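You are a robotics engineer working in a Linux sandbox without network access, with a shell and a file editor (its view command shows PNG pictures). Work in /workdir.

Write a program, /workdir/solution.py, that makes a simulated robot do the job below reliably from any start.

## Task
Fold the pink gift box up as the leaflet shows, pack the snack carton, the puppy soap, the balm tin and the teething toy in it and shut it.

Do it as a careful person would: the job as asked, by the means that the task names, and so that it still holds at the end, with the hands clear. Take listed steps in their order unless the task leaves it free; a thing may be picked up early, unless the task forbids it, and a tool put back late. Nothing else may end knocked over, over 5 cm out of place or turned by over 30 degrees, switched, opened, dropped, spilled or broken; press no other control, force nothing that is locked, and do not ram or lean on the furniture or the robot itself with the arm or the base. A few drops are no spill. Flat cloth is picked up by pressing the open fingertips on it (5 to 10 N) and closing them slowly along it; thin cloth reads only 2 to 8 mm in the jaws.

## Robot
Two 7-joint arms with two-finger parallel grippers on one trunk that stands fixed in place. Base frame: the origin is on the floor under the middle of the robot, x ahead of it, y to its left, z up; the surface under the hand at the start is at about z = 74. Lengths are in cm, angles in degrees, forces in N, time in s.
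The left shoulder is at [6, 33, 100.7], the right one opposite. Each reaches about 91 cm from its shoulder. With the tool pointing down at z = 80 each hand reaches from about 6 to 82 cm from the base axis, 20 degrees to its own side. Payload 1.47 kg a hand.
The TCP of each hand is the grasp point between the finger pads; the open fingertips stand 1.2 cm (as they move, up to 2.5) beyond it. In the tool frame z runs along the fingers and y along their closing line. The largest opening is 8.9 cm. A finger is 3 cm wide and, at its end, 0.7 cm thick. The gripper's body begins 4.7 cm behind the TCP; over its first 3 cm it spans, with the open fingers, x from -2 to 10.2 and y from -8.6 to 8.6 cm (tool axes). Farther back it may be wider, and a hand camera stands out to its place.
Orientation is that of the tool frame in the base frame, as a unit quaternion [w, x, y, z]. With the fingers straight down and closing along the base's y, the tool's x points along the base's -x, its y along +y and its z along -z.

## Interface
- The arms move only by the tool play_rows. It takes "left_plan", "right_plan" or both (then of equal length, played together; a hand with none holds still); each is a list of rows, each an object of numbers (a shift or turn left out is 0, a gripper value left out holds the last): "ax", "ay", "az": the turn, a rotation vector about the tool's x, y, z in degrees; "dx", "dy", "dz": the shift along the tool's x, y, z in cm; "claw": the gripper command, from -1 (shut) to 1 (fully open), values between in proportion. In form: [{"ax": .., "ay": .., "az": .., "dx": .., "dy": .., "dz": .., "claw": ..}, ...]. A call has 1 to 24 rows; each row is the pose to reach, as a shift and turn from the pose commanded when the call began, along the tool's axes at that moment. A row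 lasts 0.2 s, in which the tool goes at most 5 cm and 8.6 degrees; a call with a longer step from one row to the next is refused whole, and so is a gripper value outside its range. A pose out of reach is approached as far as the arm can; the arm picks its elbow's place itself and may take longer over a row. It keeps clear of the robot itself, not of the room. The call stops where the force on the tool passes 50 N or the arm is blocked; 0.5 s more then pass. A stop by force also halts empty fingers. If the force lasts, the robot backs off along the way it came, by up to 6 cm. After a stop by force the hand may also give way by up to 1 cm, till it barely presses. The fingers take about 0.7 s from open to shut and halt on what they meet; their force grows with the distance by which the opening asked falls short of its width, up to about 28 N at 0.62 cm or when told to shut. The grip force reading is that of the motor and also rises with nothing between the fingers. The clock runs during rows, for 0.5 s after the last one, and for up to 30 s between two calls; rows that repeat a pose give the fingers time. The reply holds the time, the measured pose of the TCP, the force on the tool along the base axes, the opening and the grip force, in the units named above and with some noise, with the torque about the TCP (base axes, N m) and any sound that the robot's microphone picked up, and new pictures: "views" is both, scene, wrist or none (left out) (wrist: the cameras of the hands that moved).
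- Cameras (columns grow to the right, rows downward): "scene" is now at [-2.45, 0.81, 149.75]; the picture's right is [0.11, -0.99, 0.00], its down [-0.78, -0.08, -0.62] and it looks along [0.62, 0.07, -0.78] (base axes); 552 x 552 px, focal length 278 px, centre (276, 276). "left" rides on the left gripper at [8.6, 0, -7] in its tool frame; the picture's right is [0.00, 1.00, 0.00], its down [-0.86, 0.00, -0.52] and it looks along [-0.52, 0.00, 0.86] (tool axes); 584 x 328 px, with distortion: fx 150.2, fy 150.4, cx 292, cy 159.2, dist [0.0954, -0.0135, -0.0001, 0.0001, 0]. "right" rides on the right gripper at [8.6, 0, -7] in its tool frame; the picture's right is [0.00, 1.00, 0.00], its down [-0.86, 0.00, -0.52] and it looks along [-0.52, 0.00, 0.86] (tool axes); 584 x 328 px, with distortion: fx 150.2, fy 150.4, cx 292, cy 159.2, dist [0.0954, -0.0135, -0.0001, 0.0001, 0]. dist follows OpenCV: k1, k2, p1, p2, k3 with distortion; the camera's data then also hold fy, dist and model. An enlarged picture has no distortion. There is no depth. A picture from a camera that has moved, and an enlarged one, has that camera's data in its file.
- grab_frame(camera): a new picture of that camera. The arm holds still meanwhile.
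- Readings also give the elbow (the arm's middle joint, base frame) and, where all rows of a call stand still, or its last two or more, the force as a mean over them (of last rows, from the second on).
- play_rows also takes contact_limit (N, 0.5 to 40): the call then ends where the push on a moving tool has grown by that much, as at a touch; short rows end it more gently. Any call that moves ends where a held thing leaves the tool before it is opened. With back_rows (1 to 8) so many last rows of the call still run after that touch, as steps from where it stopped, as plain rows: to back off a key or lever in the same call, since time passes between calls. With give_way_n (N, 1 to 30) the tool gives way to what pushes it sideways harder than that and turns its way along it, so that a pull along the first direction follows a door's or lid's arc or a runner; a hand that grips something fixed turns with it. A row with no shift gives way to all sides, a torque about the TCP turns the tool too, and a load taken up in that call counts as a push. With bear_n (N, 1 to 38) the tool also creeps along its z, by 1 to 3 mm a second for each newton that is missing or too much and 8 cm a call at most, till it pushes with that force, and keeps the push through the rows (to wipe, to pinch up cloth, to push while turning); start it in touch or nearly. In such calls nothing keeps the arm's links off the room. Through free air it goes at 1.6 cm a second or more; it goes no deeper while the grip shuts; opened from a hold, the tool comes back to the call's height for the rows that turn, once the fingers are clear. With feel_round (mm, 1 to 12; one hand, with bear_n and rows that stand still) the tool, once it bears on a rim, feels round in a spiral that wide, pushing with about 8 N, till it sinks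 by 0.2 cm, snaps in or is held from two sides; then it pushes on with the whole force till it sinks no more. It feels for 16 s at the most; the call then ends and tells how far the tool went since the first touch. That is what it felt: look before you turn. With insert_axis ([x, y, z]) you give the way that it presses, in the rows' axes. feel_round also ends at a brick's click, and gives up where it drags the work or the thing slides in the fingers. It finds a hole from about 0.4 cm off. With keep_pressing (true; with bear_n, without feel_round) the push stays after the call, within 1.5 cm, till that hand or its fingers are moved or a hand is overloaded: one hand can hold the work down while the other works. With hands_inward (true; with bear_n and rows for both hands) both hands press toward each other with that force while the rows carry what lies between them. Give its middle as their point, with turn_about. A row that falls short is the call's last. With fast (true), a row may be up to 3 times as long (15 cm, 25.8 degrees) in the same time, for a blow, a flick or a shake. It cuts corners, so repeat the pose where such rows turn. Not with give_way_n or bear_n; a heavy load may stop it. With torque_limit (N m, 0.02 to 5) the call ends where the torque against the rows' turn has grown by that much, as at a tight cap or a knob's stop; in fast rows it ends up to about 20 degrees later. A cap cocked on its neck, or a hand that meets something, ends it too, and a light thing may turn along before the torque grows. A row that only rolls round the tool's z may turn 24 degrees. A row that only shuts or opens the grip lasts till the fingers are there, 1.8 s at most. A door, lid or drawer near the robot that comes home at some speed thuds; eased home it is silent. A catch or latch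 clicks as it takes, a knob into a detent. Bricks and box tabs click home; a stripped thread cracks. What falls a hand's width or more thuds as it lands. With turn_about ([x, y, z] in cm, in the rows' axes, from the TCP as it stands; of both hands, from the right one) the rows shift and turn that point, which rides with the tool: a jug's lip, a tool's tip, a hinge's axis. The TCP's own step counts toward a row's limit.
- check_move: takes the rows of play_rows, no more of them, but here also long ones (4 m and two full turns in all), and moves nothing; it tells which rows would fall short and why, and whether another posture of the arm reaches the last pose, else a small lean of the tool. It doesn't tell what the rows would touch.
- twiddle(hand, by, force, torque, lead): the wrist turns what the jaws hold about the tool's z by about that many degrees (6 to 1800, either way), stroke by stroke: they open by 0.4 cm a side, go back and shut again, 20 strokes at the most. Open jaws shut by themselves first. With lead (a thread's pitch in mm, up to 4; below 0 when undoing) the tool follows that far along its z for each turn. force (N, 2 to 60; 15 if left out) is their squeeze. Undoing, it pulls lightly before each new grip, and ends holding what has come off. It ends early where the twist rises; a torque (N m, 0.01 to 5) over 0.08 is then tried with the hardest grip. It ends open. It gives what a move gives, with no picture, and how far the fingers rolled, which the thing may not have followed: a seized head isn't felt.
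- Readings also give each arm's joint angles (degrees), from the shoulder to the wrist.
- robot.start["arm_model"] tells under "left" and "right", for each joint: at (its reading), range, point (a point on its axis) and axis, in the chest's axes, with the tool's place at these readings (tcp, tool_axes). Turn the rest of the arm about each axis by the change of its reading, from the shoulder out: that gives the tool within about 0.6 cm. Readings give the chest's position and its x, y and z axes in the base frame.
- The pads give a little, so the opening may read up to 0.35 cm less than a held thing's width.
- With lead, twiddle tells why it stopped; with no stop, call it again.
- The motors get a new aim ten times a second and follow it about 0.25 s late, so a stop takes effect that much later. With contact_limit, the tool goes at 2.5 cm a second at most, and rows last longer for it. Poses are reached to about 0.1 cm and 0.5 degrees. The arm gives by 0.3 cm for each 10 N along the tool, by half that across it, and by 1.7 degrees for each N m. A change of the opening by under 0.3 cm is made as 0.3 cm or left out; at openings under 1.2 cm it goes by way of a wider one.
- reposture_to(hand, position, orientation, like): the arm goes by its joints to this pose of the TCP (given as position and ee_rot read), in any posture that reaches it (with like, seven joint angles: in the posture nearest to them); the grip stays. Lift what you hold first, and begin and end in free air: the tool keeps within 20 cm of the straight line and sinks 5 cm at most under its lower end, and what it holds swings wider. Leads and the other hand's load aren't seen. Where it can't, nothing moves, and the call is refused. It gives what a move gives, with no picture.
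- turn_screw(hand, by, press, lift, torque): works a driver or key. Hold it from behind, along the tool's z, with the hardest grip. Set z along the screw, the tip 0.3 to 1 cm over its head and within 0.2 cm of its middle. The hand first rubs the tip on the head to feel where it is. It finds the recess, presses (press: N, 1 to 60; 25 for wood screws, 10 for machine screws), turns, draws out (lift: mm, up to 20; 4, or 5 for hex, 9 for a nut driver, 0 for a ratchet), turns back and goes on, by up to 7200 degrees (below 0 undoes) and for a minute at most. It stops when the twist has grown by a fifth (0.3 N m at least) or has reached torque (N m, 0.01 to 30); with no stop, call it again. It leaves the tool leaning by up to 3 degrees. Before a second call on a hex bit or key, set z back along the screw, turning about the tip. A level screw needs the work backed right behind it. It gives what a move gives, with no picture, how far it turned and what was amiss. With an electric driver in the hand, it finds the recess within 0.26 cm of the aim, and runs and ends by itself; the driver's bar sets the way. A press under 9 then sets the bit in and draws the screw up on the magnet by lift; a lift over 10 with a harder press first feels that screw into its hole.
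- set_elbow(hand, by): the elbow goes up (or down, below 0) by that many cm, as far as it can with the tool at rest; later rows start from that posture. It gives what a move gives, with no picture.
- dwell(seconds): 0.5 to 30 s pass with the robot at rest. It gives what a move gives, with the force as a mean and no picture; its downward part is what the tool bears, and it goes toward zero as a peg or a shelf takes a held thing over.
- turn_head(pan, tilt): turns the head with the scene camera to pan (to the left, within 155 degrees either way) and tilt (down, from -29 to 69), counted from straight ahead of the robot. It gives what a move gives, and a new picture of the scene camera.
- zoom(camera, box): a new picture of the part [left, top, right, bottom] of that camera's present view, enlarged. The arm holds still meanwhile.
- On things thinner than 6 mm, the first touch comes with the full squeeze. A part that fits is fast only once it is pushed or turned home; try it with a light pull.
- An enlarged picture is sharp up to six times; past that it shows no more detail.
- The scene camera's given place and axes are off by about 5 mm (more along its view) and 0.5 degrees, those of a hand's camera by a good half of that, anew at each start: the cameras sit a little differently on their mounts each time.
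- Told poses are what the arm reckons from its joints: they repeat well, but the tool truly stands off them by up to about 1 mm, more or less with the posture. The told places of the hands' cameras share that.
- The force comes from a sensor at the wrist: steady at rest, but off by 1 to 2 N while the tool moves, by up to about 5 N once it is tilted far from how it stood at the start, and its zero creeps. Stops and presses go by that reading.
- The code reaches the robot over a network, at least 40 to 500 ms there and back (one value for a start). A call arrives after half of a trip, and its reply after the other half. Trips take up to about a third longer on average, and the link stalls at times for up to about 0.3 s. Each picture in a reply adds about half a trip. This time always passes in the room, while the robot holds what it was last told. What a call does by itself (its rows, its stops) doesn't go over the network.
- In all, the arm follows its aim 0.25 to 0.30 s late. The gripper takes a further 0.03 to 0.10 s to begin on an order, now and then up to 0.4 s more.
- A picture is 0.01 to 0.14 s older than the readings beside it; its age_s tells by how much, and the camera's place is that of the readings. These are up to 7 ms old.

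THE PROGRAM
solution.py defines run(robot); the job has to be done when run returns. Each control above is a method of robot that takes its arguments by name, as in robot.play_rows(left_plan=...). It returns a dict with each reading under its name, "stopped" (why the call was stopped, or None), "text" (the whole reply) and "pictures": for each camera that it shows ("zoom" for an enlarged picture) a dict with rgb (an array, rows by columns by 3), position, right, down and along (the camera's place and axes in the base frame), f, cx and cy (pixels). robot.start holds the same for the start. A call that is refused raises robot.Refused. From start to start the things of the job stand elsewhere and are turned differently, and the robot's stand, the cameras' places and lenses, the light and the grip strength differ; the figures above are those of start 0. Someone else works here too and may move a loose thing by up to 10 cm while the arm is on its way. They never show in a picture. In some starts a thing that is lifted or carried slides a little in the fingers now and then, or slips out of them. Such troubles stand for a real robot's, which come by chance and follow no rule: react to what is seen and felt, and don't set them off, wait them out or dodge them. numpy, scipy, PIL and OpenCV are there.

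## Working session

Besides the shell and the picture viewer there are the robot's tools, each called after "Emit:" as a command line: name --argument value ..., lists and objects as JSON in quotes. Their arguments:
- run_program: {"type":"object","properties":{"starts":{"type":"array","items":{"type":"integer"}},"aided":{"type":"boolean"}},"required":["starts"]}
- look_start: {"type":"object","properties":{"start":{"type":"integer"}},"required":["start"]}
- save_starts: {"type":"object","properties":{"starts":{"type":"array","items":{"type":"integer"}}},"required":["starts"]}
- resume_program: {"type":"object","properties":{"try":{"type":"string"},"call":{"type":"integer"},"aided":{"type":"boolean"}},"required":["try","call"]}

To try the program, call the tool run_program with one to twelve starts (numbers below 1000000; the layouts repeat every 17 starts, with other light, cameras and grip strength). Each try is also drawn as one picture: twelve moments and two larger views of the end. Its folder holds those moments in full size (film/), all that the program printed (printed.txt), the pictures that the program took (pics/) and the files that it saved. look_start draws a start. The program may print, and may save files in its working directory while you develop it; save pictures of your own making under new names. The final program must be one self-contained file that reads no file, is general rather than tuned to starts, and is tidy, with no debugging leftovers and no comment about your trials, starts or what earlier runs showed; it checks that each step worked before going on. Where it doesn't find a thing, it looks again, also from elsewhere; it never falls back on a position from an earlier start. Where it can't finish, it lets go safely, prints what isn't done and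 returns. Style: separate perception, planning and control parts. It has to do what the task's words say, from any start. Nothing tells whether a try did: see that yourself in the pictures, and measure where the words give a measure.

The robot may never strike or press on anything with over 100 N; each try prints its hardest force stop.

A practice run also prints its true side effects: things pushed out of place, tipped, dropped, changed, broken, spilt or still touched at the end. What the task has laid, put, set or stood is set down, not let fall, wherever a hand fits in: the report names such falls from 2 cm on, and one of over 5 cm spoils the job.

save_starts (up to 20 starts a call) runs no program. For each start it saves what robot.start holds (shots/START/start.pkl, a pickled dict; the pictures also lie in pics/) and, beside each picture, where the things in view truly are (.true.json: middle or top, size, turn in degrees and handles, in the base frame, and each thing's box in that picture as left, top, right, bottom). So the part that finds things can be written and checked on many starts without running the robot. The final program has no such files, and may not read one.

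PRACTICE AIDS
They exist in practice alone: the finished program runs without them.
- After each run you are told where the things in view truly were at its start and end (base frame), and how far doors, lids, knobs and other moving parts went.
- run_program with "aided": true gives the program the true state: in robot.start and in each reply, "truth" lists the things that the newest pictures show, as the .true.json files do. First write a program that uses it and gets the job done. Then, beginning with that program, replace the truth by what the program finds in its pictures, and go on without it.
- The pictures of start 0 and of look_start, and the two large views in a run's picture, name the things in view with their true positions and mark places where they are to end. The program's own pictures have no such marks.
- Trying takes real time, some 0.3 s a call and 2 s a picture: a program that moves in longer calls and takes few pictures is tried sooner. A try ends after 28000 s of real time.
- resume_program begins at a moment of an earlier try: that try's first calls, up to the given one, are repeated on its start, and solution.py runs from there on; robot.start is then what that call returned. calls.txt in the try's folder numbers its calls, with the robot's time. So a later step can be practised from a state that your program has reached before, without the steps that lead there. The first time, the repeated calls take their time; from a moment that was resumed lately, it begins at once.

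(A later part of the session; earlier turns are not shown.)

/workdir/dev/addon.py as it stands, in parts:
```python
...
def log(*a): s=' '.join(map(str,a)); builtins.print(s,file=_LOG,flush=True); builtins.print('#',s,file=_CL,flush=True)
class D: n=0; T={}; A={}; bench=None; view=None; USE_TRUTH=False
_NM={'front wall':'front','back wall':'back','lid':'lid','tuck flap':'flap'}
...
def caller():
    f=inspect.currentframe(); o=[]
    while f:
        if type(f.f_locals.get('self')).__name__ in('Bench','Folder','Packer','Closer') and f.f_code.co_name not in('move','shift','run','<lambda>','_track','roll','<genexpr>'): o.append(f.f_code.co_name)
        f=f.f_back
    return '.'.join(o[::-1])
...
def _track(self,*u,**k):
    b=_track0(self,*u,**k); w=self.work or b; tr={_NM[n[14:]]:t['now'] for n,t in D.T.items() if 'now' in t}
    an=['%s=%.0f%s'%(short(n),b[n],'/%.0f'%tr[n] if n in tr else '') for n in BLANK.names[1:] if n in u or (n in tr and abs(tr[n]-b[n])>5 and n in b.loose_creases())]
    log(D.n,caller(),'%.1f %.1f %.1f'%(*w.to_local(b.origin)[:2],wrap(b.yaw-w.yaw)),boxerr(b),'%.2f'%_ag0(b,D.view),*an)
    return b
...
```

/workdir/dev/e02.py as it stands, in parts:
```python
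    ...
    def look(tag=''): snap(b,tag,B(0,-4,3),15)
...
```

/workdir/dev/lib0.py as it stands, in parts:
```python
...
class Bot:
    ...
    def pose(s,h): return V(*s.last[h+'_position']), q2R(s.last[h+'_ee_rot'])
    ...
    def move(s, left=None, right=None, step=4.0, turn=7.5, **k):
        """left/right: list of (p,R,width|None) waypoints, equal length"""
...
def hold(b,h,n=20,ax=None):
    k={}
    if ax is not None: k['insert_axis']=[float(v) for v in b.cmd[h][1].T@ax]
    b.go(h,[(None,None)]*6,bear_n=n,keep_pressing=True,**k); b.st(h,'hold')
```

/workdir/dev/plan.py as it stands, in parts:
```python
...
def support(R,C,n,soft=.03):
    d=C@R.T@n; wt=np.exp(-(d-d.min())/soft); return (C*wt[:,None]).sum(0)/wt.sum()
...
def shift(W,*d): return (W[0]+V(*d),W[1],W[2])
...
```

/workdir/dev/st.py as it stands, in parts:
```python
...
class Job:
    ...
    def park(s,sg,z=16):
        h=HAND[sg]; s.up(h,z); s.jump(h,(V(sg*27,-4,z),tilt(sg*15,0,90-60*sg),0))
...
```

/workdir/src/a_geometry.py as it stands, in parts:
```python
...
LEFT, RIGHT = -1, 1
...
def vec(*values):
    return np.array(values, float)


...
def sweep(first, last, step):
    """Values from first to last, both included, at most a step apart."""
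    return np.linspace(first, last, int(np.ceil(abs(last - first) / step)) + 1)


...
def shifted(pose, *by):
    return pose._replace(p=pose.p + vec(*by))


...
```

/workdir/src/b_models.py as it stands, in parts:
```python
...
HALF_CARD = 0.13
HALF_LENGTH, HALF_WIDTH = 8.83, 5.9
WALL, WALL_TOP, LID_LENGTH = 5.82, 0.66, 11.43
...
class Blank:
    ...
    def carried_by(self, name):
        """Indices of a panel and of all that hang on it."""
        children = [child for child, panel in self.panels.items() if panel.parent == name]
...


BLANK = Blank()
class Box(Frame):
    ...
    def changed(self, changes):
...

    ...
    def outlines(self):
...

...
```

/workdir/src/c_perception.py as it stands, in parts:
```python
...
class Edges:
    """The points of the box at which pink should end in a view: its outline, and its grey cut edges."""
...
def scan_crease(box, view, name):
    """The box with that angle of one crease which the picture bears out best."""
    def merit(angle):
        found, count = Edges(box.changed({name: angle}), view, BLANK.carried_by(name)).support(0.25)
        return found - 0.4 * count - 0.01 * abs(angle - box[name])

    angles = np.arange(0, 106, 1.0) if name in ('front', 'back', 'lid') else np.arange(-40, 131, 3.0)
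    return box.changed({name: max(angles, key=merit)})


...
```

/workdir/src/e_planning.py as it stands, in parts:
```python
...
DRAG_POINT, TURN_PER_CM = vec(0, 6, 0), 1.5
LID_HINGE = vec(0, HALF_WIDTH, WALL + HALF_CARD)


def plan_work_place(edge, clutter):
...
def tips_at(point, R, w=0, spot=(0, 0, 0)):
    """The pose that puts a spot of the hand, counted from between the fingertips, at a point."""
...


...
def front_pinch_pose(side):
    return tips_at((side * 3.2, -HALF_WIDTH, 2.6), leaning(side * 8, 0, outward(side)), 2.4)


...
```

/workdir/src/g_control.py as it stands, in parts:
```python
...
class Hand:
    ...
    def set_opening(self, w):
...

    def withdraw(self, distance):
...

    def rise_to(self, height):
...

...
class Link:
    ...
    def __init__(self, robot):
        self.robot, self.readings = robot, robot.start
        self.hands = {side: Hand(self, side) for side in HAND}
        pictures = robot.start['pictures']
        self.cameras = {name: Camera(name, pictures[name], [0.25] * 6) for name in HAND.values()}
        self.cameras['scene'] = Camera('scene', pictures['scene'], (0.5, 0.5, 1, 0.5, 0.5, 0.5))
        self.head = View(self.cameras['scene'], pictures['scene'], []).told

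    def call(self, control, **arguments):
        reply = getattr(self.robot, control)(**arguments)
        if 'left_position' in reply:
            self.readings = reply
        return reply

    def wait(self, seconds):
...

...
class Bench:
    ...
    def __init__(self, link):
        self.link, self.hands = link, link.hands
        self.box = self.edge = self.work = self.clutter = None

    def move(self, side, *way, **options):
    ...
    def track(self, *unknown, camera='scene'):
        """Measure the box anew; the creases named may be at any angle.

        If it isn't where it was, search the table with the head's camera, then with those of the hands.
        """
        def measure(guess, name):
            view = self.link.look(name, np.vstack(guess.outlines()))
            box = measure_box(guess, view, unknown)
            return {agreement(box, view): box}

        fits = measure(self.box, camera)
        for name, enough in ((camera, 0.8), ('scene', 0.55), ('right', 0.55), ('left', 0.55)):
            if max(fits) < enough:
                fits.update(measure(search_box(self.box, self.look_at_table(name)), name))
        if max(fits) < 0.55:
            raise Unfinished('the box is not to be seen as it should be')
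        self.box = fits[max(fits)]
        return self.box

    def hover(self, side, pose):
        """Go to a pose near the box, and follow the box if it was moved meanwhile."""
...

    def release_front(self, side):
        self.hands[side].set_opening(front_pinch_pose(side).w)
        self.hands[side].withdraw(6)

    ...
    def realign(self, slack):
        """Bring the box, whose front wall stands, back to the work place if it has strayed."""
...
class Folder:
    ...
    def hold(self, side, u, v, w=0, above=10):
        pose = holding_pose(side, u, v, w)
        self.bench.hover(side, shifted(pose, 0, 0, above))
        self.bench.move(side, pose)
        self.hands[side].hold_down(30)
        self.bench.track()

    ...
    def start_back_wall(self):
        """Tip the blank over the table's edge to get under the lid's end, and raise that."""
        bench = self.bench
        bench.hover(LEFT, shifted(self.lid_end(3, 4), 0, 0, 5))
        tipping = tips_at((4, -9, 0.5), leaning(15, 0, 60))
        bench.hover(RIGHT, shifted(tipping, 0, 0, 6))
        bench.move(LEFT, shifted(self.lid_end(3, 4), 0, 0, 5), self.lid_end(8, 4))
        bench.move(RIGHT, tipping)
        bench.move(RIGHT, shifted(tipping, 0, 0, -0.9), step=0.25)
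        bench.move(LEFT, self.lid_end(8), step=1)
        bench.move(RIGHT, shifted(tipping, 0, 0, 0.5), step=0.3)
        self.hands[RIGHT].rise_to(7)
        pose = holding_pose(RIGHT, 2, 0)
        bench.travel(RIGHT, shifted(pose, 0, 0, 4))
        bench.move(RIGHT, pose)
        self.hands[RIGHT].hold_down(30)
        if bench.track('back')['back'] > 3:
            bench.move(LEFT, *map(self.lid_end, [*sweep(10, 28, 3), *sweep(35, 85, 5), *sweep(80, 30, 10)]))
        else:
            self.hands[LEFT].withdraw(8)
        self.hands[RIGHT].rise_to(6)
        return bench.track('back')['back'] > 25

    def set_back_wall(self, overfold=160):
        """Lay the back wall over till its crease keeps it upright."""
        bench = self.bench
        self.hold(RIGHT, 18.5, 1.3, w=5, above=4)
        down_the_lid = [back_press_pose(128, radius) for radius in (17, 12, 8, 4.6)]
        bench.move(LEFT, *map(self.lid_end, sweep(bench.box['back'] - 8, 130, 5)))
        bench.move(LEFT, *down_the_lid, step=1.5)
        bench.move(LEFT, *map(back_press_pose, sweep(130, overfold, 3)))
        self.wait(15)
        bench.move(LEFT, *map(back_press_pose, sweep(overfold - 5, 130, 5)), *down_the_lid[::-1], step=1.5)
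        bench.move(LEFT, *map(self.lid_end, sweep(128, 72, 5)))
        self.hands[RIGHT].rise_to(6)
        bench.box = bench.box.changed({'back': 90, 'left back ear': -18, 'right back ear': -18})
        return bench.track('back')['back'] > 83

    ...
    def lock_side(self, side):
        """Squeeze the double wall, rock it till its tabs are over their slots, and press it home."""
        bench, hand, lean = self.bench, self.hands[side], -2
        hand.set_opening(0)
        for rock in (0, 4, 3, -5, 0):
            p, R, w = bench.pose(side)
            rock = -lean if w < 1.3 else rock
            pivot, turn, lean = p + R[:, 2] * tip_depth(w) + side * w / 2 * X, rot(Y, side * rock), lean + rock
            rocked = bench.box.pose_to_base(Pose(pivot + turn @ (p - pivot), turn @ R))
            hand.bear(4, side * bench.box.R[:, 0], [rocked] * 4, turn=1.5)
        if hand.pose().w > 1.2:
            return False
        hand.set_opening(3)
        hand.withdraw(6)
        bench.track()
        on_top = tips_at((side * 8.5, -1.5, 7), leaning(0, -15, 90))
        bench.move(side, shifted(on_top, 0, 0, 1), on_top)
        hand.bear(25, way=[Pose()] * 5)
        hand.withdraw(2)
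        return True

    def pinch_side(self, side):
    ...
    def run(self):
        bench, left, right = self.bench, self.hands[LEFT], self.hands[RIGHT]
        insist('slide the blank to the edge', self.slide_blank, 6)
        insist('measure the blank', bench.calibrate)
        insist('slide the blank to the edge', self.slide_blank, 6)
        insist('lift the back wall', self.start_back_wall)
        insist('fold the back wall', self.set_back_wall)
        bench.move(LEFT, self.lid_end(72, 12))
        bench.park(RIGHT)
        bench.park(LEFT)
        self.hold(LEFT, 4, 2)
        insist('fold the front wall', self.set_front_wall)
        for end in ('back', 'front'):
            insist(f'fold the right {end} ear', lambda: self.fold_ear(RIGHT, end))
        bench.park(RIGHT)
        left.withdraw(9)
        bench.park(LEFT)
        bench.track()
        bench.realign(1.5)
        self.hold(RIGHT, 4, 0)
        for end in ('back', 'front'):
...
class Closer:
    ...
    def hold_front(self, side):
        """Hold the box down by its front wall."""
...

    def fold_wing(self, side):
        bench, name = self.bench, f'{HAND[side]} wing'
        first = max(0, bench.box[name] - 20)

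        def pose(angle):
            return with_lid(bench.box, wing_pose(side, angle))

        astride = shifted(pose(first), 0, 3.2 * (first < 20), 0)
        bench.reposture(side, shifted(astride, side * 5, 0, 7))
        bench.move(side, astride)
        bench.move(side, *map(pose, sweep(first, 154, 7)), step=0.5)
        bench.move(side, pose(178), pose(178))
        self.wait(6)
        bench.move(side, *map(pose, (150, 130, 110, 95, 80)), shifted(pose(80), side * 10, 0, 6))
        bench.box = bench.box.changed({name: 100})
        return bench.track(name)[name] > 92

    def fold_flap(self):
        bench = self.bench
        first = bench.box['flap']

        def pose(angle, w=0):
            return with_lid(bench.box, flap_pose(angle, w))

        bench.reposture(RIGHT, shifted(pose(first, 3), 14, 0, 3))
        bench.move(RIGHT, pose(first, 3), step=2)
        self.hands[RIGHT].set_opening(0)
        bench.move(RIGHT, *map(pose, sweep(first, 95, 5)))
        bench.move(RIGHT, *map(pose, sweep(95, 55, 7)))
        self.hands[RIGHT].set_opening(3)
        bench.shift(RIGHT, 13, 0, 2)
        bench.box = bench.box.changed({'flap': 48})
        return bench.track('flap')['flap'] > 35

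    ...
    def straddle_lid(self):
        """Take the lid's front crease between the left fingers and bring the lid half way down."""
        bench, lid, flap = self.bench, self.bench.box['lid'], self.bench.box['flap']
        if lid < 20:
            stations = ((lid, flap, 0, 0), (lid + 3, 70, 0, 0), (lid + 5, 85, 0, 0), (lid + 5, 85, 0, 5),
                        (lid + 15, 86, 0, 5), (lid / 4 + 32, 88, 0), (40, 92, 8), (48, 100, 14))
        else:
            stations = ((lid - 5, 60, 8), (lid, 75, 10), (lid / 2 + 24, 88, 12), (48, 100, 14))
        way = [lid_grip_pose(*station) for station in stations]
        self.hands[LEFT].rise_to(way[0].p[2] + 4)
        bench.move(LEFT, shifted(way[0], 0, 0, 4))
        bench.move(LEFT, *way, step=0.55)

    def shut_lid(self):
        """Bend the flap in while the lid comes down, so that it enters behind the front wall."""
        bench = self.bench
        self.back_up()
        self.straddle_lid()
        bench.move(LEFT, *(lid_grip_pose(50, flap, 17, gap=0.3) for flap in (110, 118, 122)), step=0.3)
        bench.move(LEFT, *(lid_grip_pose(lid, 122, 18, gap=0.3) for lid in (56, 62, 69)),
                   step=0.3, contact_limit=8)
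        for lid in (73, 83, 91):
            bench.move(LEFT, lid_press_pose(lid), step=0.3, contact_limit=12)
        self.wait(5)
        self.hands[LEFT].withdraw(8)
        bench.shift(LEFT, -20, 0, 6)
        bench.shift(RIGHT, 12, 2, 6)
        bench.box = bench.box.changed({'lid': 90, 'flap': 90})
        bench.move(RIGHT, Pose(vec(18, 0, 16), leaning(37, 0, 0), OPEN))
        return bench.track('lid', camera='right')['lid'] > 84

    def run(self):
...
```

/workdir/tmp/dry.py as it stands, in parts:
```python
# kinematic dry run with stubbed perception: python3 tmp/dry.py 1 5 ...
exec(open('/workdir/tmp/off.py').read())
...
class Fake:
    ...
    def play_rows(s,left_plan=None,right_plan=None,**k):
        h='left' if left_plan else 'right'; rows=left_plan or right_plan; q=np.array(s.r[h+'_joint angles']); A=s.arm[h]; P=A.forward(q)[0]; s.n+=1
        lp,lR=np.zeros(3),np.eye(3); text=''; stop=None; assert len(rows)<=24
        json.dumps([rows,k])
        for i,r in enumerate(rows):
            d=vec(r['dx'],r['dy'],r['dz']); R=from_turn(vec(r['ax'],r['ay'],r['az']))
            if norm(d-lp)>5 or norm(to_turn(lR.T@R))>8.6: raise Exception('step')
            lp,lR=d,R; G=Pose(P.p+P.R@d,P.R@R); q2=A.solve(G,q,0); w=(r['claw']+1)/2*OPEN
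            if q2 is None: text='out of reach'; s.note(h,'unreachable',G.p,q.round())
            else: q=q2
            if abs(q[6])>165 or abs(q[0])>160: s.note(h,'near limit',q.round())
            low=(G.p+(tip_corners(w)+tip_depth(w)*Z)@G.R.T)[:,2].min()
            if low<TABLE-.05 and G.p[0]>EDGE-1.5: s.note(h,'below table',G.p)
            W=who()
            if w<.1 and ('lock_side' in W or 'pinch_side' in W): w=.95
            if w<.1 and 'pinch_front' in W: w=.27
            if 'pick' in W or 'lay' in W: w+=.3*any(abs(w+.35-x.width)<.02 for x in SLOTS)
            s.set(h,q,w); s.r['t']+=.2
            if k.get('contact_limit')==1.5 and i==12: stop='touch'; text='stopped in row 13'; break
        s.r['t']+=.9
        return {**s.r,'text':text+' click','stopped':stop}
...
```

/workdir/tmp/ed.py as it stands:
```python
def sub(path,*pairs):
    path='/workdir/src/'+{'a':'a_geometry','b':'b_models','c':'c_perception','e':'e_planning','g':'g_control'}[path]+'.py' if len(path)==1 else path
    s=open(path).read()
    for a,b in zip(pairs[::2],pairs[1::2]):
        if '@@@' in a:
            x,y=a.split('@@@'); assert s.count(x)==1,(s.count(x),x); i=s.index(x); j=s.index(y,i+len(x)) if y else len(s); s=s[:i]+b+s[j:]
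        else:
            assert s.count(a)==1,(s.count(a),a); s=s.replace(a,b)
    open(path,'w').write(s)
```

```bash
cd /workdir; python3 - <<'P'
exec(open('tmp/ed.py').read())
sub('c',"Edges(box.changed({name: angle}), view, BLANK.carried_by(name)).support(0.25)\n        return found - 0.4 * count - 0.01 * abs(angle - box[name])",
 "Edges(box.changed({name: angle}), view).support(0.25)\n        return found - 0.4 * count - 0.06 * abs(angle - box[name])",
 "np.arange(0, 106, 1.0) if name in ('front', 'back', 'lid') else np.arange(-40, 131, 3.0)",
 "np.arange(0, 106, 1.5) if name in ('front', 'back', 'lid') else np.arange(-40, 111, 3.0)")
sub('e',"tips_at((side * 3.2, -HALF_WIDTH, 2.6), leaning","tips_at((side * 3.2, -HALF_WIDTH, 3.3), leaning",
 "LID_HINGE = vec(0, HALF_WIDTH, WALL + HALF_CARD)\n","LID_HINGE = vec(0, HALF_WIDTH, WALL + HALF_CARD)\nFLAP_AT_REST, WING_AT_REST = 48, 102\n")
sub('g',
"        self.robot, self.readings = robot, robot.start\n","        self.robot, self.readings, self.clicks = robot, robot.start, 0\n",
"        if 'left_position' in reply:\n            self.readings = reply\n","        self.clicks += reply['text'].count('click')\n        if 'left_position' in reply:\n            self.readings = reply\n",
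"        self.box = self.edge = self.work = self.clutter = None\n","        self.box = self.agreement = self.edge = self.work = self.clutter = None\n",
"        self.box = fits[max(fits)]\n","        self.agreement, self.box = max(fits), fits[max(fits)]\n",
"        self.bench.hover(side, shifted(pose, 0, 0, above))\n","        self.bench.hover(side, shifted(pose, 0, -v, above))\n",
"""        self.hands[RIGHT].rise_to(6)
        bench.box = bench.box.changed({'back': 90,""","""        bench.box = bench.box.changed({'back': 90,""",
"""        bench.park(RIGHT)
        bench.park(LEFT)
        self.hold(LEFT, 4, 2)
""","""        bench.park(LEFT)
        self.hold(LEFT, 4, 2)
        bench.park(RIGHT)
""",
"        bench, hand, lean = self.bench, self.hands[side], -2\n","        bench, hand, lean, clicks = self.bench, self.hands[side], -2, self.bench.link.clicks\n",
"        hand.withdraw(2)\n        return True\n","        hand.withdraw(2)\n        return bench.link.clicks > clicks\n",
"""    def release_front(self, side):
        self.hands[side].set_opening""","""    def release_front(self, side):
        self.shift(side, 0, 0, 0.3)
        self.hands[side].set_opening""",
"""        bench.move(side, pose(178), pose(178))
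        self.wait(6)
@@@    def fold_flap""","""        bench.move(side, pose(178), pose(178))
        self.wait(6)
        doubled = 0.45 < self.hands[side].pose().w < 1.0
        bench.move(side, *map(pose, (150, 130, 110, 95, 80)), shifted(pose(80), side * 10, 0, 6))
        bench.box = bench.box.changed({name: WING_AT_REST})
        bench.track(*[name] * (not doubled))
        return doubled

""",
"""        bench.move(RIGHT, *map(pose, sweep(95, 55, 7)))
@@@    def back_up""","""        held = 0.15 < self.hands[RIGHT].pose().w < 0.6
        bench.move(RIGHT, *map(pose, sweep(95, 55, 7)))
        self.hands[RIGHT].set_opening(3)
        bench.shift(RIGHT, 13, 0, 2)
        bench.box = bench.box.changed({'flap': FLAP_AT_REST * held})
        bench.track(*['flap'] * (not held))
        return held

""",
"        bench, lid, flap = self.bench, self.bench.box['lid'], self.bench.box['flap']\n","        bench, lid = self.bench, self.bench.box['lid']\n",
"((lid, flap, 0, 0), (lid + 3","((lid, FLAP_AT_REST, 0, 0), (lid + 3",
"        return bench.track('lid', camera='right')['lid'] > 84\n","""        if bench.track('lid', camera='right')['lid'] > 84 and bench.agreement > 0.75:
            return True
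        bench.box = bench.box.changed({'flap': FLAP_AT_REST})
        bench.track('lid', camera='right')
        return False
""",
"""        bench = self.bench
        self.hold_front(RIGHT)
""","""        bench = self.bench
        bench.realign(8)
        self.hold_front(RIGHT)
""")
s=open('dev/addon.py').read()
s=s.replace("""    log(D.n,caller(),'%.1f %.1f %.1f'%(*w.to_local""","""    if D.CLOSE and u and 'ear' in u[0]:
        v=D.view; self.link.look('scene',b.outlines()[BLANK.names.index(u[0])],7); D.view=v
    log(D.n,caller(),'%.1f %.1f %.1f'%(*w.to_local""").replace("USE_TRUTH=False","CLOSE=True")
open('dev/addon.py','w').write(s)
s=open('tmp/dry.py').read()
s=s.replace("            if w<.1 and 'pinch_front' in W: w=.27\n","            if w<.1 and ('pinch_front' in W or 'fold_flap' in W): w=.27\n            if w<.1 and 'fold_wing' in W: w=.71\n")
open('tmp/dry.py','w').write(s)
P
./mk x1; python3 tmp/dry.py 1 5
```

```text
1808 solution.py
start 1
The gift box is folded, packed and shut.
  calls 385 t 864
start 5
The gift box is folded, packed and shut.
  calls 362 t 806
```

Emit:
run_program --starts '[17,18,29,23,25,27]' --aided true

```text
start 17: the program ran to its end; ended at 767 s after 304 calls; force stops 0; side effects: none; picture: runs/045_start17/film.png
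truly, at the start (base frame, cm): pink gift box middle [60.6, 31.4, 74.1], turned -80.0 degrees; snack carton middle [70.1, -13.2, 75.8], turned 137.0 degrees; pink gift box inside top [61.0, 31.4, 74.3], turned -80.0 degrees; puppy soap middle [68.3, -20.8, 75.7], turned 144.0 degrees; balm tin middle [77.6, -10.6, 75.7], turned 140.0 degrees; teething toy middle [78.9, -3.3, 75.7], turned 145.0 degrees; pink gift box front wall middle [52.0, 29.8, 74.1], turned to 0.0 degrees (shut 90.0, open 0.0); pink gift box right front ear middle [54.0, 18.9, 74.1], turned to -0.0 degrees (shut 90.0, open 0.0); pink gift box left front ear middle [50.1, 40.8, 74.1], turned to -0.0 degrees (shut 90.0, open 0.0); pink gift box right outer wall middle [62.6, 19.8, 74.1], turned to -0.0 degrees (shut 90.0, open 0.0); pink gift box right wall top middle [63.2, 16.6, 74.1], turned to 0.0 degrees (shut 90.0, open 0.0); pink gift box right inner wall middle [63.8, 13.5, 74.1], turned to 0.0 degrees (shut 90.0, open 0.0); pink gift box left outer wall middle [58.6, 42.9, 74.1], turned to -0.0 degrees (shut 90.0, open 0.0); pink gift box left wall top middle [58.0, 46.1, 74.1], turned to 0.0 degrees (shut 90.0, open 0.0)
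truly, at the end (base frame, cm): pink gift box middle [53.0, 13.9, 74.1], turned -90.0 degrees; snack carton middle [71.7, -15.7, 75.8], turned 136.0 degrees; pink gift box inside top [53.4, 13.9, 74.3], turned -90.0 degrees; puppy soap middle [68.3, -20.8, 75.7], turned 144.0 degrees; balm tin middle [77.6, -10.6, 75.7], turned 140.0 degrees; teething toy middle [78.9, -3.3, 75.7], turned 145.0 degrees; pink gift box left lid wing middle [58.9, 23.7, 85.8], turned to 0.0 degrees (shut 90.0, open 0.0); gift goods board middle [73.2, -11.8, 74.6], turned 140.0 degrees; pink gift box left wall top middle [53.0, 22.5, 79.9], turned to 94.4 degrees (shut 90.0, open 0.0); pink gift box left outer wall middle [53.0, 22.8, 77.1], turned to 89.6 degrees (shut 90.0, open 0.0); pink gift box left front ear middle [49.7, 22.5, 77.0], turned to 89.5 degrees (shut 90.0, open 0.0); pink gift box tuck flap middle [58.7, 13.9, 94.0], turned to 1.4 degrees (shut 90.0, open 0.0); pink gift box left inner wall middle [53.0, 22.1, 77.0], turned to 86.0 degrees (shut 90.0, open 0.0); pink gift box left back ear middle [56.3, 22.4, 76.9], turned to 89.5 degrees (shut 90.0, open 0.0); pink gift box lid middle [58.9, 13.9, 85.7], turned to 0.8 degrees (shut 90.0, open 0.0); pink gift box right lid wing middle [58.8, 4.1, 85.8], turned to -0.6 degrees (shut 90.0, open 0.0)
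truly, parts that move: pink gift box front wall turns from 90 (shut) to 0 (open) degrees: 0 at the start, 0 to 152.2 on the way, 89.3 at the end; pink gift box right front ear turns from 90 (shut) to 0 (open) degrees: -0 at the start, -49.9 to 150.4 on the way, 89.5 at the end; pink gift box left front ear turns from 90 (shut) to 0 (open) degrees: -0 at the start, -49.9 to 153.9 on the way, 89.5 at the end; pink gift box right outer wall turns from 90 (shut) to 0 (open) degrees: -0 at the start, -0 to 90.5 on the way, 89.6 at the end; pink gift box right wall top turns from 90 (shut) to 0 (open) degrees: 0 at the start, -0.4 to 126.7 on the way, 93.9 at the end; pink gift box right inner wall turns from 90 (shut) to 0 (open) degrees: 0 at the start, 0 to 107.6 on the way, 86.4 at the end; pink gift box left outer wall turns from 90 (shut) to 0 (open) degrees: -0 at the start, -0 to 90.5 on the way, 89.6 at the end; pink gift box left wall top turns from 90 (shut) to 0 (open) degrees: 0 at the start, 0 to 127.2 on the way, 94.4 at the end
Not done: pack the goods, shut the box (could not pack the snack carton).

start 18: the program ran to its end; ended at 240 s after 231 calls; force stops 0; side effects: none; picture: runs/045_start18/film.png
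truly, at the start (base frame, cm): pink gift box middle [65.4, 27.5, 74.1], turned 42.0 degrees; snack carton middle [74.3, -18.3, 75.8], turned -79.0 degrees; pink gift box inside top [65.1, 27.8, 74.3], turned 42.0 degrees; puppy soap middle [80.2, -13.2, 75.7], turned -72.0 degrees; balm tin middle [66.7, -16.2, 75.7], turned -76.0 degrees; teething toy middle [61.5, -21.3, 75.7], turned -71.0 degrees; pink gift box left inner wall middle [51.8, 15.4, 74.1], turned to 0.0 degrees (shut 90.0, open 0.0); pink gift box left wall top middle [54.2, 17.6, 74.1], turned to 0.0 degrees (shut 90.0, open 0.0); pink gift box left outer wall middle [56.6, 19.7, 74.1], turned to -0.0 degrees (shut 90.0, open 0.0); pink gift box left back ear middle [51.3, 26.6, 74.1], turned to 0.0 degrees (shut 90.0, open 0.0); pink gift box left front ear middle [62.8, 13.7, 74.1], turned to -0.0 degrees (shut 90.0, open 0.0); pink gift box left lid wing middle [46.4, 34.1, 74.1], turned to 0.0 degrees (shut 90.0, open 0.0); pink gift box back wall middle [59.5, 34.1, 74.1], turned to -0.0 degrees (shut 90.0, open 0.0); pink gift box lid middle [53.8, 40.6, 74.1], turned to -0.0 degrees (shut 90.0, open 0.0); pink gift box front wall middle [71.2, 21.0, 74.1], turned to 0.0 degrees (shut 90.0, open 0.0); gift goods board middle [71.0, -17.6, 74.6], turned -76.0 degrees
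truly, at the end (base frame, cm): pink gift box middle [65.2, 19.0, 74.2], turned -71.0 degrees; snack carton middle [74.3, -18.3, 75.8], turned -79.0 degrees; pink gift box inside top [65.5, 19.2, 74.3], turned -71.0 degrees; puppy soap middle [80.2, -13.2, 75.7], turned -72.0 degrees; balm tin middle [66.7, -16.2, 75.7], turned -76.0 degrees; teething toy middle [61.5, -21.3, 75.7], turned -71.0 degrees; pink gift box back wall middle [73.5, 21.9, 74.2], turned to -0.0 degrees (shut 90.0, open 0.0); pink gift box lid middle [81.7, 24.6, 74.1], turned to 0.0 degrees (shut 90.0, open 0.0); pink gift box right back ear middle [76.9, 11.3, 74.2], turned to 0.0 degrees (shut 90.0, open 0.0); pink gift box left back ear middle [69.8, 32.3, 74.2], turned to 0.1 degrees (shut 90.0, open 0.0); pink gift box right outer wall middle [68.9, 7.9, 74.2], turned to 0.0 degrees (shut 90.0, open 0.0); pink gift box left outer wall middle [61.4, 30.2, 74.2], turned to 0.0 degrees (shut 90.0, open 0.0); pink gift box right lid wing middle [84.9, 15.3, 74.2], turned to 0.1 degrees (shut 90.0, open 0.0); pink gift box left lid wing middle [78.6, 34.0, 74.2], turned to 0.1 degrees (shut 90.0, open 0.0); pink gift box front wall middle [56.8, 16.2, 74.2], turned to 0.0 degrees (shut 90.0, open 0.0); pink gift box right wall top middle [69.9, 4.8, 74.2], turned to -0.0 degrees (shut 90.0, open 0.0)
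truly, parts that move: pink gift box left inner wall turns from 90 (shut) to 0 (open) degrees: 0 at the start, 0 to 0 on the way, 0 at the end; pink gift box left wall top turns from 90 (shut) to 0 (open) degrees: 0 at the start, 0 to 0 on the way, -0 at the end; pink gift box left outer wall turns from 90 (shut) to 0 (open) degrees: -0 at the start, -0 to -0 on the way, 0 at the end; pink gift box left back ear turns from 90 (shut) to 0 (open) degrees: 0 at the start, 0 to 0.1 on the way, 0.1 at the end; pink gift box left front ear turns from 90 (shut) to 0 (open) degrees: -0 at the start, -0 to -0 on the way, 0 at the end; pink gift box left lid wing turns from 90 (shut) to 0 (open) degrees: 0 at the start, 0 to 0.1 on the way, 0.1 at the end; pink gift box back wall turns from 90 (shut) to 0 (open) degrees: -0 at the start, -0 to -0 on the way, -0 at the end; pink gift box lid turns from 90 (shut) to 0 (open) degrees: -0 at the start, -0 to -0 on the way, 0 at the end
Not done: fold the box up, pack the goods, shut the box (the box is not to be seen as it should be).

start 29: the program ran to its end; ended at 650 s after 301 calls; force stops 0; side effects: none; picture: runs/045_start29/film.png
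truly, at the start (base frame, cm): pink gift box middle [57.1, 24.2, 74.1], turned -109.0 degrees; snack carton middle [64.3, -8.4, 75.8], turned 26.0 degrees; pink gift box inside top [57.4, 24.1, 74.3], turned -109.0 degrees; puppy soap middle [57.9, -4.0, 75.7], turned 33.0 degrees; balm tin middle [64.1, -16.3, 75.7], turned 29.0 degrees; teething toy middle [70.5, -20.1, 75.7], turned 34.0 degrees; pink gift box right front ear middle [45.3, 16.5, 74.1], turned to -0.0 degrees (shut 90.0, open 0.0); pink gift box right wall top middle [52.3, 10.0, 74.1], turned to 0.0 degrees (shut 90.0, open 0.0); pink gift box right inner wall middle [51.2, 7.0, 74.1], turned to 0.0 degrees (shut 90.0, open 0.0); pink gift box right outer wall middle [53.3, 13.1, 74.1], turned to -0.0 degrees (shut 90.0, open 0.0); pink gift box front wall middle [48.8, 27.0, 74.1], turned to 0.0 degrees (shut 90.0, open 0.0); gift goods board middle [64.5, -11.8, 74.6], turned 29.0 degrees; pink gift box right back ear middle [61.7, 10.9, 74.1], turned to 0.0 degrees (shut 90.0, open 0.0); pink gift box left front ear middle [52.4, 37.5, 74.1], turned to -0.0 degrees (shut 90.0, open 0.0)
truly, at the end (base frame, cm): pink gift box middle [50.6, 14.4, 74.1], turned -79.0 degrees; snack carton middle [53.0, 11.2, 75.3], turned 180.0 degrees; pink gift box inside top [51.0, 14.5, 74.3], turned -79.0 degrees; puppy soap middle [57.9, -4.0, 75.7], turned 33.0 degrees; balm tin middle [64.1, -16.3, 75.7], turned 29.0 degrees; teething toy middle [70.5, -20.1, 75.7], turned 34.0 degrees; pink gift box tuck flap middle [56.5, 15.5, 94.0], turned to 1.2 degrees (shut 90.0, open 0.0); pink gift box lid middle [56.5, 15.5, 85.7], turned to 0.3 degrees (shut 90.0, open 0.0); pink gift box left lid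 wing middle [54.6, 25.2, 85.8], turned to 0.0 degrees (shut 90.0, open 0.0); pink gift box right lid wing middle [58.4, 5.9, 85.8], turned to -0.5 degrees (shut 90.0, open 0.0); pink gift box left wall top middle [49.0, 22.8, 79.9], turned to 94.6 degrees (shut 90.0, open 0.0); pink gift box right wall top middle [52.2, 6.0, 79.9], turned to 94.0 degrees (shut 90.0, open 0.0); pink gift box front wall middle [44.8, 13.3, 77.0], turned to 89.3 degrees (shut 90.0, open 0.0); pink gift box left front ear middle [45.7, 22.1, 77.0], turned to 89.5 degrees (shut 90.0, open 0.0); pink gift box right front ear middle [48.9, 5.4, 77.0], turned to 89.5 degrees (shut 90.0, open 0.0); pink gift box left inner wall middle [49.0, 22.4, 77.0], turned to 85.8 degrees (shut 90.0, open 0.0)
truly, parts that move: pink gift box right front ear turns from 90 (shut) to 0 (open) degrees: -0 at the start, -50.5 to 152 on the way, 89.5 at the end; pink gift box right wall top turns from 90 (shut) to 0 (open) degrees: 0 at the start, -0.4 to 127.9 on the way, 94 at the end; pink gift box right inner wall turns from 90 (shut) to 0 (open) degrees: 0 at the start, 0 to 106.1 on the way, 86.3 at the end; pink gift box right outer wall turns from 90 (shut) to 0 (open) degrees: -0 at the start, -0 to 90.5 on the way, 89.6 at the end; pink gift box front wall turns from 90 (shut) to 0 (open) degrees: 0 at the start, -0.3 to 152.4 on the way, 89.3 at the end; pink gift box right back ear turns from 90 (shut) to 0 (open) degrees: 0 at the start, -27.9 to 147.7 on the way, 89.5 at the end; pink gift box left front ear turns from 90 (shut) to 0 (open) degrees: -0 at the start, -50.5 to 153.4 on the way, 89.5 at the end; pink gift box left outer wall turns from 90 (shut) to 0 (open) degrees: -0 at the start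, -0 to 90.4 on the way, 89.6 at the end
Not done: pack the goods, shut the box (could not pack the snack carton).

start 23: the program ran to its end; ended at 855 s after 374 calls; force stops 0; side effects: none; picture: runs/045_start23/film.png
truly, at the start (base frame, cm): pink gift box middle [61.0, 19.5, 74.1], turned -139.0 degrees; snack carton middle [67.0, -24.9, 75.8], turned -105.0 degrees; pink gift box inside top [61.2, 19.2, 74.3], turned -139.0 degrees; puppy soap middle [74.6, -22.9, 75.7], turned -98.0 degrees; balm tin middle [61.2, -19.7, 75.7], turned -102.0 degrees; teething toy middle [54.2, -22.0, 75.7], turned -97.0 degrees; pink gift box right inner wall middle [47.2, 7.6, 74.1], turned to 0.0 degrees (shut 90.0, open 0.0); pink gift box right wall top middle [49.6, 9.7, 74.1], turned to 0.0 degrees (shut 90.0, open 0.0); pink gift box right outer wall middle [52.1, 11.8, 74.1], turned to -0.0 degrees (shut 90.0, open 0.0); pink gift box right front ear middle [46.9, 18.8, 74.1], turned to -0.0 degrees (shut 90.0, open 0.0); pink gift box right back ear middle [58.2, 5.7, 74.1], turned to 0.0 degrees (shut 90.0, open 0.0); pink gift box front wall middle [55.2, 26.1, 74.1], turned to 0.0 degrees (shut 90.0, open 0.0); pink gift box back wall middle [66.7, 12.8, 74.1], turned to -0.0 degrees (shut 90.0, open 0.0); pink gift box right lid wing middle [65.0, -0.3, 74.1], turned to 0.0 degrees (shut 90.0, open 0.0); pink gift box lid middle [72.4, 6.3, 74.1], turned to -0.0 degrees (shut 90.0, open 0.0); pink gift box left front ear middle [63.7, 33.3, 74.1], turned to -0.0 degrees (shut 90.0, open 0.0)
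truly, at the end (base frame, cm): pink gift box middle [47.9, 13.9, 74.1], turned -90.0 degrees; snack carton middle [49.6, 10.2, 75.3], turned 0.0 degrees; pink gift box inside top [48.3, 13.9, 74.3], turned -90.0 degrees; puppy soap middle [51.1, 17.4, 75.2], turned -90.0 degrees; balm tin middle [46.8, 17.9, 75.2], turned -76.0 degrees; teething toy middle [54.2, -22.0, 75.7], turned -97.0 degrees; pink gift box tuck flap middle [53.8, 13.9, 94.0], turned to 1.4 degrees (shut 90.0, open 0.0); pink gift box lid middle [53.9, 13.9, 85.7], turned to 0.9 degrees (shut 90.0, open 0.0); pink gift box right lid wing middle [53.9, 4.1, 85.8], turned to -0.7 degrees (shut 90.0, open 0.0); pink gift box left lid wing middle [53.9, 23.8, 85.8], turned to 0.0 degrees (shut 90.0, open 0.0); pink gift box right wall top middle [47.9, 5.4, 79.9], turned to 93.9 degrees (shut 90.0, open 0.0); pink gift box left wall top middle [47.9, 22.5, 79.9], turned to 94.2 degrees (shut 90.0, open 0.0); pink gift box front wall middle [42.0, 13.9, 77.0], turned to 89.4 degrees (shut 90.0, open 0.0); pink gift box right inner wall middle [47.9, 5.7, 77.1], turned to 86.4 degrees (shut 90.0, open 0.0); pink gift box right front ear middle [44.6, 5.4, 76.9], turned to 89.5 degrees (shut 90.0, open 0.0); pink gift box right outer wall middle [47.9, 5.1, 77.1], turned to 89.6 degrees (shut 90.0, open 0.0)
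truly, parts that move: pink gift box right inner wall turns from 90 (shut) to 0 (open) degrees: 0 at the start, 0 to 109.6 on the way, 86.4 at the end; pink gift box right wall top turns from 90 (shut) to 0 (open) degrees: 0 at the start, -0.4 to 127.6 on the way, 93.9 at the end; pink gift box right outer wall turns from 90 (shut) to 0 (open) degrees: -0 at the start, -0 to 90.5 on the way, 89.6 at the end; pink gift box right front ear turns from 90 (shut) to 0 (open) degrees: -0 at the start, -50.4 to 152.7 on the way, 89.5 at the end; pink gift box right back ear turns from 90 (shut) to 0 (open) degrees: 0 at the start, -31.4 to 147.2 on the way, 89.5 at the end; pink gift box front wall turns from 90 (shut) to 0 (open) degrees: 0 at the start, -0.2 to 152.4 on the way, 89.4 at the end; pink gift box back wall turns from 90 (shut) to 0 (open) degrees: -0 at the start, -0.9 to 149 on the way, 89.3 at the end; pink gift box right lid wing turns from 90 (shut) to 0 (open) degrees: 0 at the start, -0.7 to 0.1 on the way, -0.7 at the end
Not done: pack the goods, shut the box (could not pack the teething toy).

start 25: the program ran to its end; ended at 858 s after 374 calls; force stops 0; side effects: none; picture: runs/045_start25/film.png
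truly, at the start (base frame, cm): pink gift box middle [55.8, 30.3, 74.1], turned -82.0 degrees; snack carton middle [62.1, -10.0, 75.8], turned 46.0 degrees; pink gift box inside top [56.2, 30.3, 74.3], turned -82.0 degrees; puppy soap middle [54.5, -8.1, 75.7], turned 53.0 degrees; balm tin middle [64.6, -17.5, 75.7], turned 49.0 degrees; teething toy middle [71.9, -18.8, 75.7], turned 54.0 degrees; pink gift box front wall middle [47.1, 29.1, 74.1], turned to 0.0 degrees (shut 90.0, open 0.0); pink gift box right front ear middle [48.7, 18.1, 74.1], turned to -0.0 degrees (shut 90.0, open 0.0); pink gift box right outer wall middle [57.3, 18.6, 74.1], turned to -0.0 degrees (shut 90.0, open 0.0); pink gift box right wall top middle [57.8, 15.4, 74.1], turned to 0.0 degrees (shut 90.0, open 0.0); pink gift box left front ear middle [45.7, 40.1, 74.1], turned to -0.0 degrees (shut 90.0, open 0.0); pink gift box right inner wall middle [58.2, 12.3, 74.1], turned to 0.0 degrees (shut 90.0, open 0.0); pink gift box left outer wall middle [54.2, 41.9, 74.1], turned to -0.0 degrees (shut 90.0, open 0.0); pink gift box back wall middle [64.5, 31.4, 74.1], turned to -0.0 degrees (shut 90.0, open 0.0); pink gift box right back ear middle [65.9, 20.4, 74.1], turned to 0.0 degrees (shut 90.0, open 0.0); pink gift box left wall top middle [53.8, 45.1, 74.1], turned to 0.0 degrees (shut 90.0, open 0.0)
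truly, at the end (base frame, cm): pink gift box middle [47.0, 14.0, 74.1], turned -94.0 degrees; snack carton middle [49.0, 9.9, 75.3], turned 176.0 degrees; pink gift box inside top [47.4, 13.9, 74.3], turned -94.0 degrees; puppy soap middle [50.9, 17.0, 75.2], turned 85.0 degrees; balm tin middle [46.6, 18.2, 75.2], turned 67.0 degrees; teething toy middle [43.9, 11.4, 75.2], turned 85.0 degrees; pink gift box left wall top middle [47.6, 22.5, 79.9], turned to 94.5 degrees (shut 90.0, open 0.0); pink gift box left front ear middle [44.3, 22.7, 76.9], turned to 89.5 degrees (shut 90.0, open 0.0); pink gift box left outer wall middle [47.6, 22.8, 77.1], turned to 89.6 degrees (shut 90.0, open 0.0); pink gift box left lid wing middle [47.5, 21.2, 77.6], turned to 101.8 degrees (shut 90.0, open 0.0); pink gift box left inner wall middle [47.6, 22.1, 77.0], turned to 85.7 degrees (shut 90.0, open 0.0); pink gift box right wall top middle [46.5, 5.5, 79.9], turned to 93.5 degrees (shut 90.0, open 0.0); pink gift box left back ear middle [50.8, 22.2, 76.9], turned to 89.5 degrees (shut 90.0, open 0.0); pink gift box right outer wall middle [46.5, 5.1, 77.1], turned to 89.6 degrees (shut 90.0, open 0.0); pink gift box right front ear middle [43.2, 5.7, 76.9], turned to 89.5 degrees (shut 90.0, open 0.0); pink gift box right inner wall middle [46.5, 5.8, 77.1], turned to 86.5 degrees (shut 90.0, open 0.0)
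truly, parts that move: pink gift box front wall turns from 90 (shut) to 0 (open) degrees: 0 at the start, -0.2 to 152.2 on the way, 89.5 at the end; pink gift box right front ear turns from 90 (shut) to 0 (open) degrees: -0 at the start, -49.9 to 152.3 on the way, 89.5 at the end; pink gift box right outer wall turns from 90 (shut) to 0 (open) degrees: -0 at the start, -0 to 90.5 on the way, 89.6 at the end; pink gift box right wall top turns from 90 (shut) to 0 (open) degrees: 0 at the start, -0.4 to 127.1 on the way, 93.5 at the end; pink gift box left front ear turns from 90 (shut) to 0 (open) degrees: -0 at the start, -49.9 to 152.7 on the way, 89.5 at the end; pink gift box right inner wall turns from 90 (shut) to 0 (open) degrees: 0 at the start, 0 to 109.7 on the way, 86.5 at the end; pink gift box left outer wall turns from 90 (shut) to 0 (open) degrees: -0 at the start, -0 to 90.4 on the way, 89.6 at the end; pink gift box back wall turns from 90 (shut) to 0 (open) degrees: -0 at the start, -0.9 to 150.4 on the way, 90.9 at the end
The gift box is folded, packed and shut.

start 27: the program ran to its end; ended at 834 s after 390 calls; force stops 0; side effects: none; picture: runs/045_start27/film.png
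truly, at the start (base frame, cm): pink gift box middle [56.9, 14.1, 74.1], turned -127.0 degrees; snack carton middle [56.5, -24.8, 75.8], turned 85.0 degrees; pink gift box inside top [57.2, 13.9, 74.3], turned -127.0 degrees; puppy soap middle [49.4, -28.1, 75.7], turned 92.0 degrees; balm tin middle [63.1, -29.0, 75.7], turned 88.0 degrees; teething toy middle [69.6, -25.4, 75.7], turned 93.0 degrees; pink gift box right front ear middle [43.3, 10.4, 74.1], turned to -0.0 degrees (shut 90.0, open 0.0); pink gift box right outer wall middle [49.8, 4.7, 74.1], turned to -0.0 degrees (shut 90.0, open 0.0); pink gift box right wall top middle [47.9, 2.1, 74.1], turned to 0.0 degrees (shut 90.0, open 0.0); pink gift box right inner wall middle [46.0, -0.4, 74.1], turned to 0.0 degrees (shut 90.0, open 0.0); pink gift box front wall middle [49.9, 19.4, 74.1], turned to 0.0 degrees (shut 90.0, open 0.0); pink gift box right back ear middle [57.1, 0.0, 74.1], turned to 0.0 degrees (shut 90.0, open 0.0); pink gift box back wall middle [63.9, 8.8, 74.1], turned to -0.0 degrees (shut 90.0, open 0.0); pink gift box left front ear middle [56.6, 28.2, 74.1], turned to -0.0 degrees (shut 90.0, open 0.0); pink gift box left outer wall middle [63.9, 23.5, 74.1], turned to -0.0 degrees (shut 90.0, open 0.0); pink gift box right lid wing middle [65.0, -4.3, 74.1], turned to 0.0 degrees (shut 90.0, open 0.0)
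truly, at the end (base frame, cm): pink gift box middle [47.3, 14.1, 74.1], turned -93.0 degrees; snack carton middle [48.9, 10.1, 75.3], turned 178.0 degrees; pink gift box inside top [47.7, 14.1, 74.3], turned -93.0 degrees; puppy soap middle [51.0, 17.3, 75.2], turned -93.0 degrees; balm tin middle [46.4, 18.2, 75.2], turned 121.0 degrees; teething toy middle [43.7, 11.3, 75.9], turned -92.0 degrees; pink gift box left wall top middle [47.7, 22.7, 79.9], turned to 94.3 degrees (shut 90.0, open 0.0); pink gift box left front ear middle [44.4, 22.8, 76.9], turned to 89.5 degrees (shut 90.0, open 0.0); pink gift box left outer wall middle [47.8, 23.0, 77.1], turned to 89.6 degrees (shut 90.0, open 0.0); pink gift box left lid wing middle [47.7, 21.4, 77.7], turned to 101.7 degrees (shut 90.0, open 0.0); pink gift box left inner wall middle [47.7, 22.3, 77.0], turned to 85.9 degrees (shut 90.0, open 0.0); pink gift box right wall top middle [46.9, 5.6, 79.9], turned to 93.8 degrees (shut 90.0, open 0.0); pink gift box right outer wall middle [46.9, 5.3, 77.1], turned to 89.6 degrees (shut 90.0, open 0.0); pink gift box left back ear middle [51.0, 22.5, 76.9], turned to 89.5 degrees (shut 90.0, open 0.0); pink gift box right front ear middle [43.6, 5.8, 76.9], turned to 89.5 degrees (shut 90.0, open 0.0); pink gift box right inner wall middle [46.9, 6.0, 77.1], turned to 86.3 degrees (shut 90.0, open 0.0)
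truly, parts that move: pink gift box right front ear turns from 90 (shut) to 0 (open) degrees: -0 at the start, -50.7 to 154.5 on the way, 89.5 at the end; pink gift box right outer wall turns from 90 (shut) to 0 (open) degrees: -0 at the start, -0 to 90.5 on the way, 89.6 at the end; pink gift box right wall top turns from 90 (shut) to 0 (open) degrees: 0 at the start, -0.4 to 127.1 on the way, 93.8 at the end; pink gift box right inner wall turns from 90 (shut) to 0 (open) degrees: 0 at the start, 0 to 109.5 on the way, 86.3 at the end; pink gift box front wall turns from 90 (shut) to 0 (open) degrees: 0 at the start, -0.2 to 152.4 on the way, 89.6 at the end; pink gift box right back ear turns from 90 (shut) to 0 (open) degrees: 0 at the start, -36.3 to 147.7 on the way, 89.5 at the end; pink gift box back wall turns from 90 (shut) to 0 (open) degrees: -0 at the start, -0.8 to 150.2 on the way, 90.8 at the end; pink gift box left front ear turns from 90 (shut) to 0 (open) degrees: -0 at the start, -50.7 to 151.8 on the way, 89.5 at the end
The gift box is folded, packed and shut.
```

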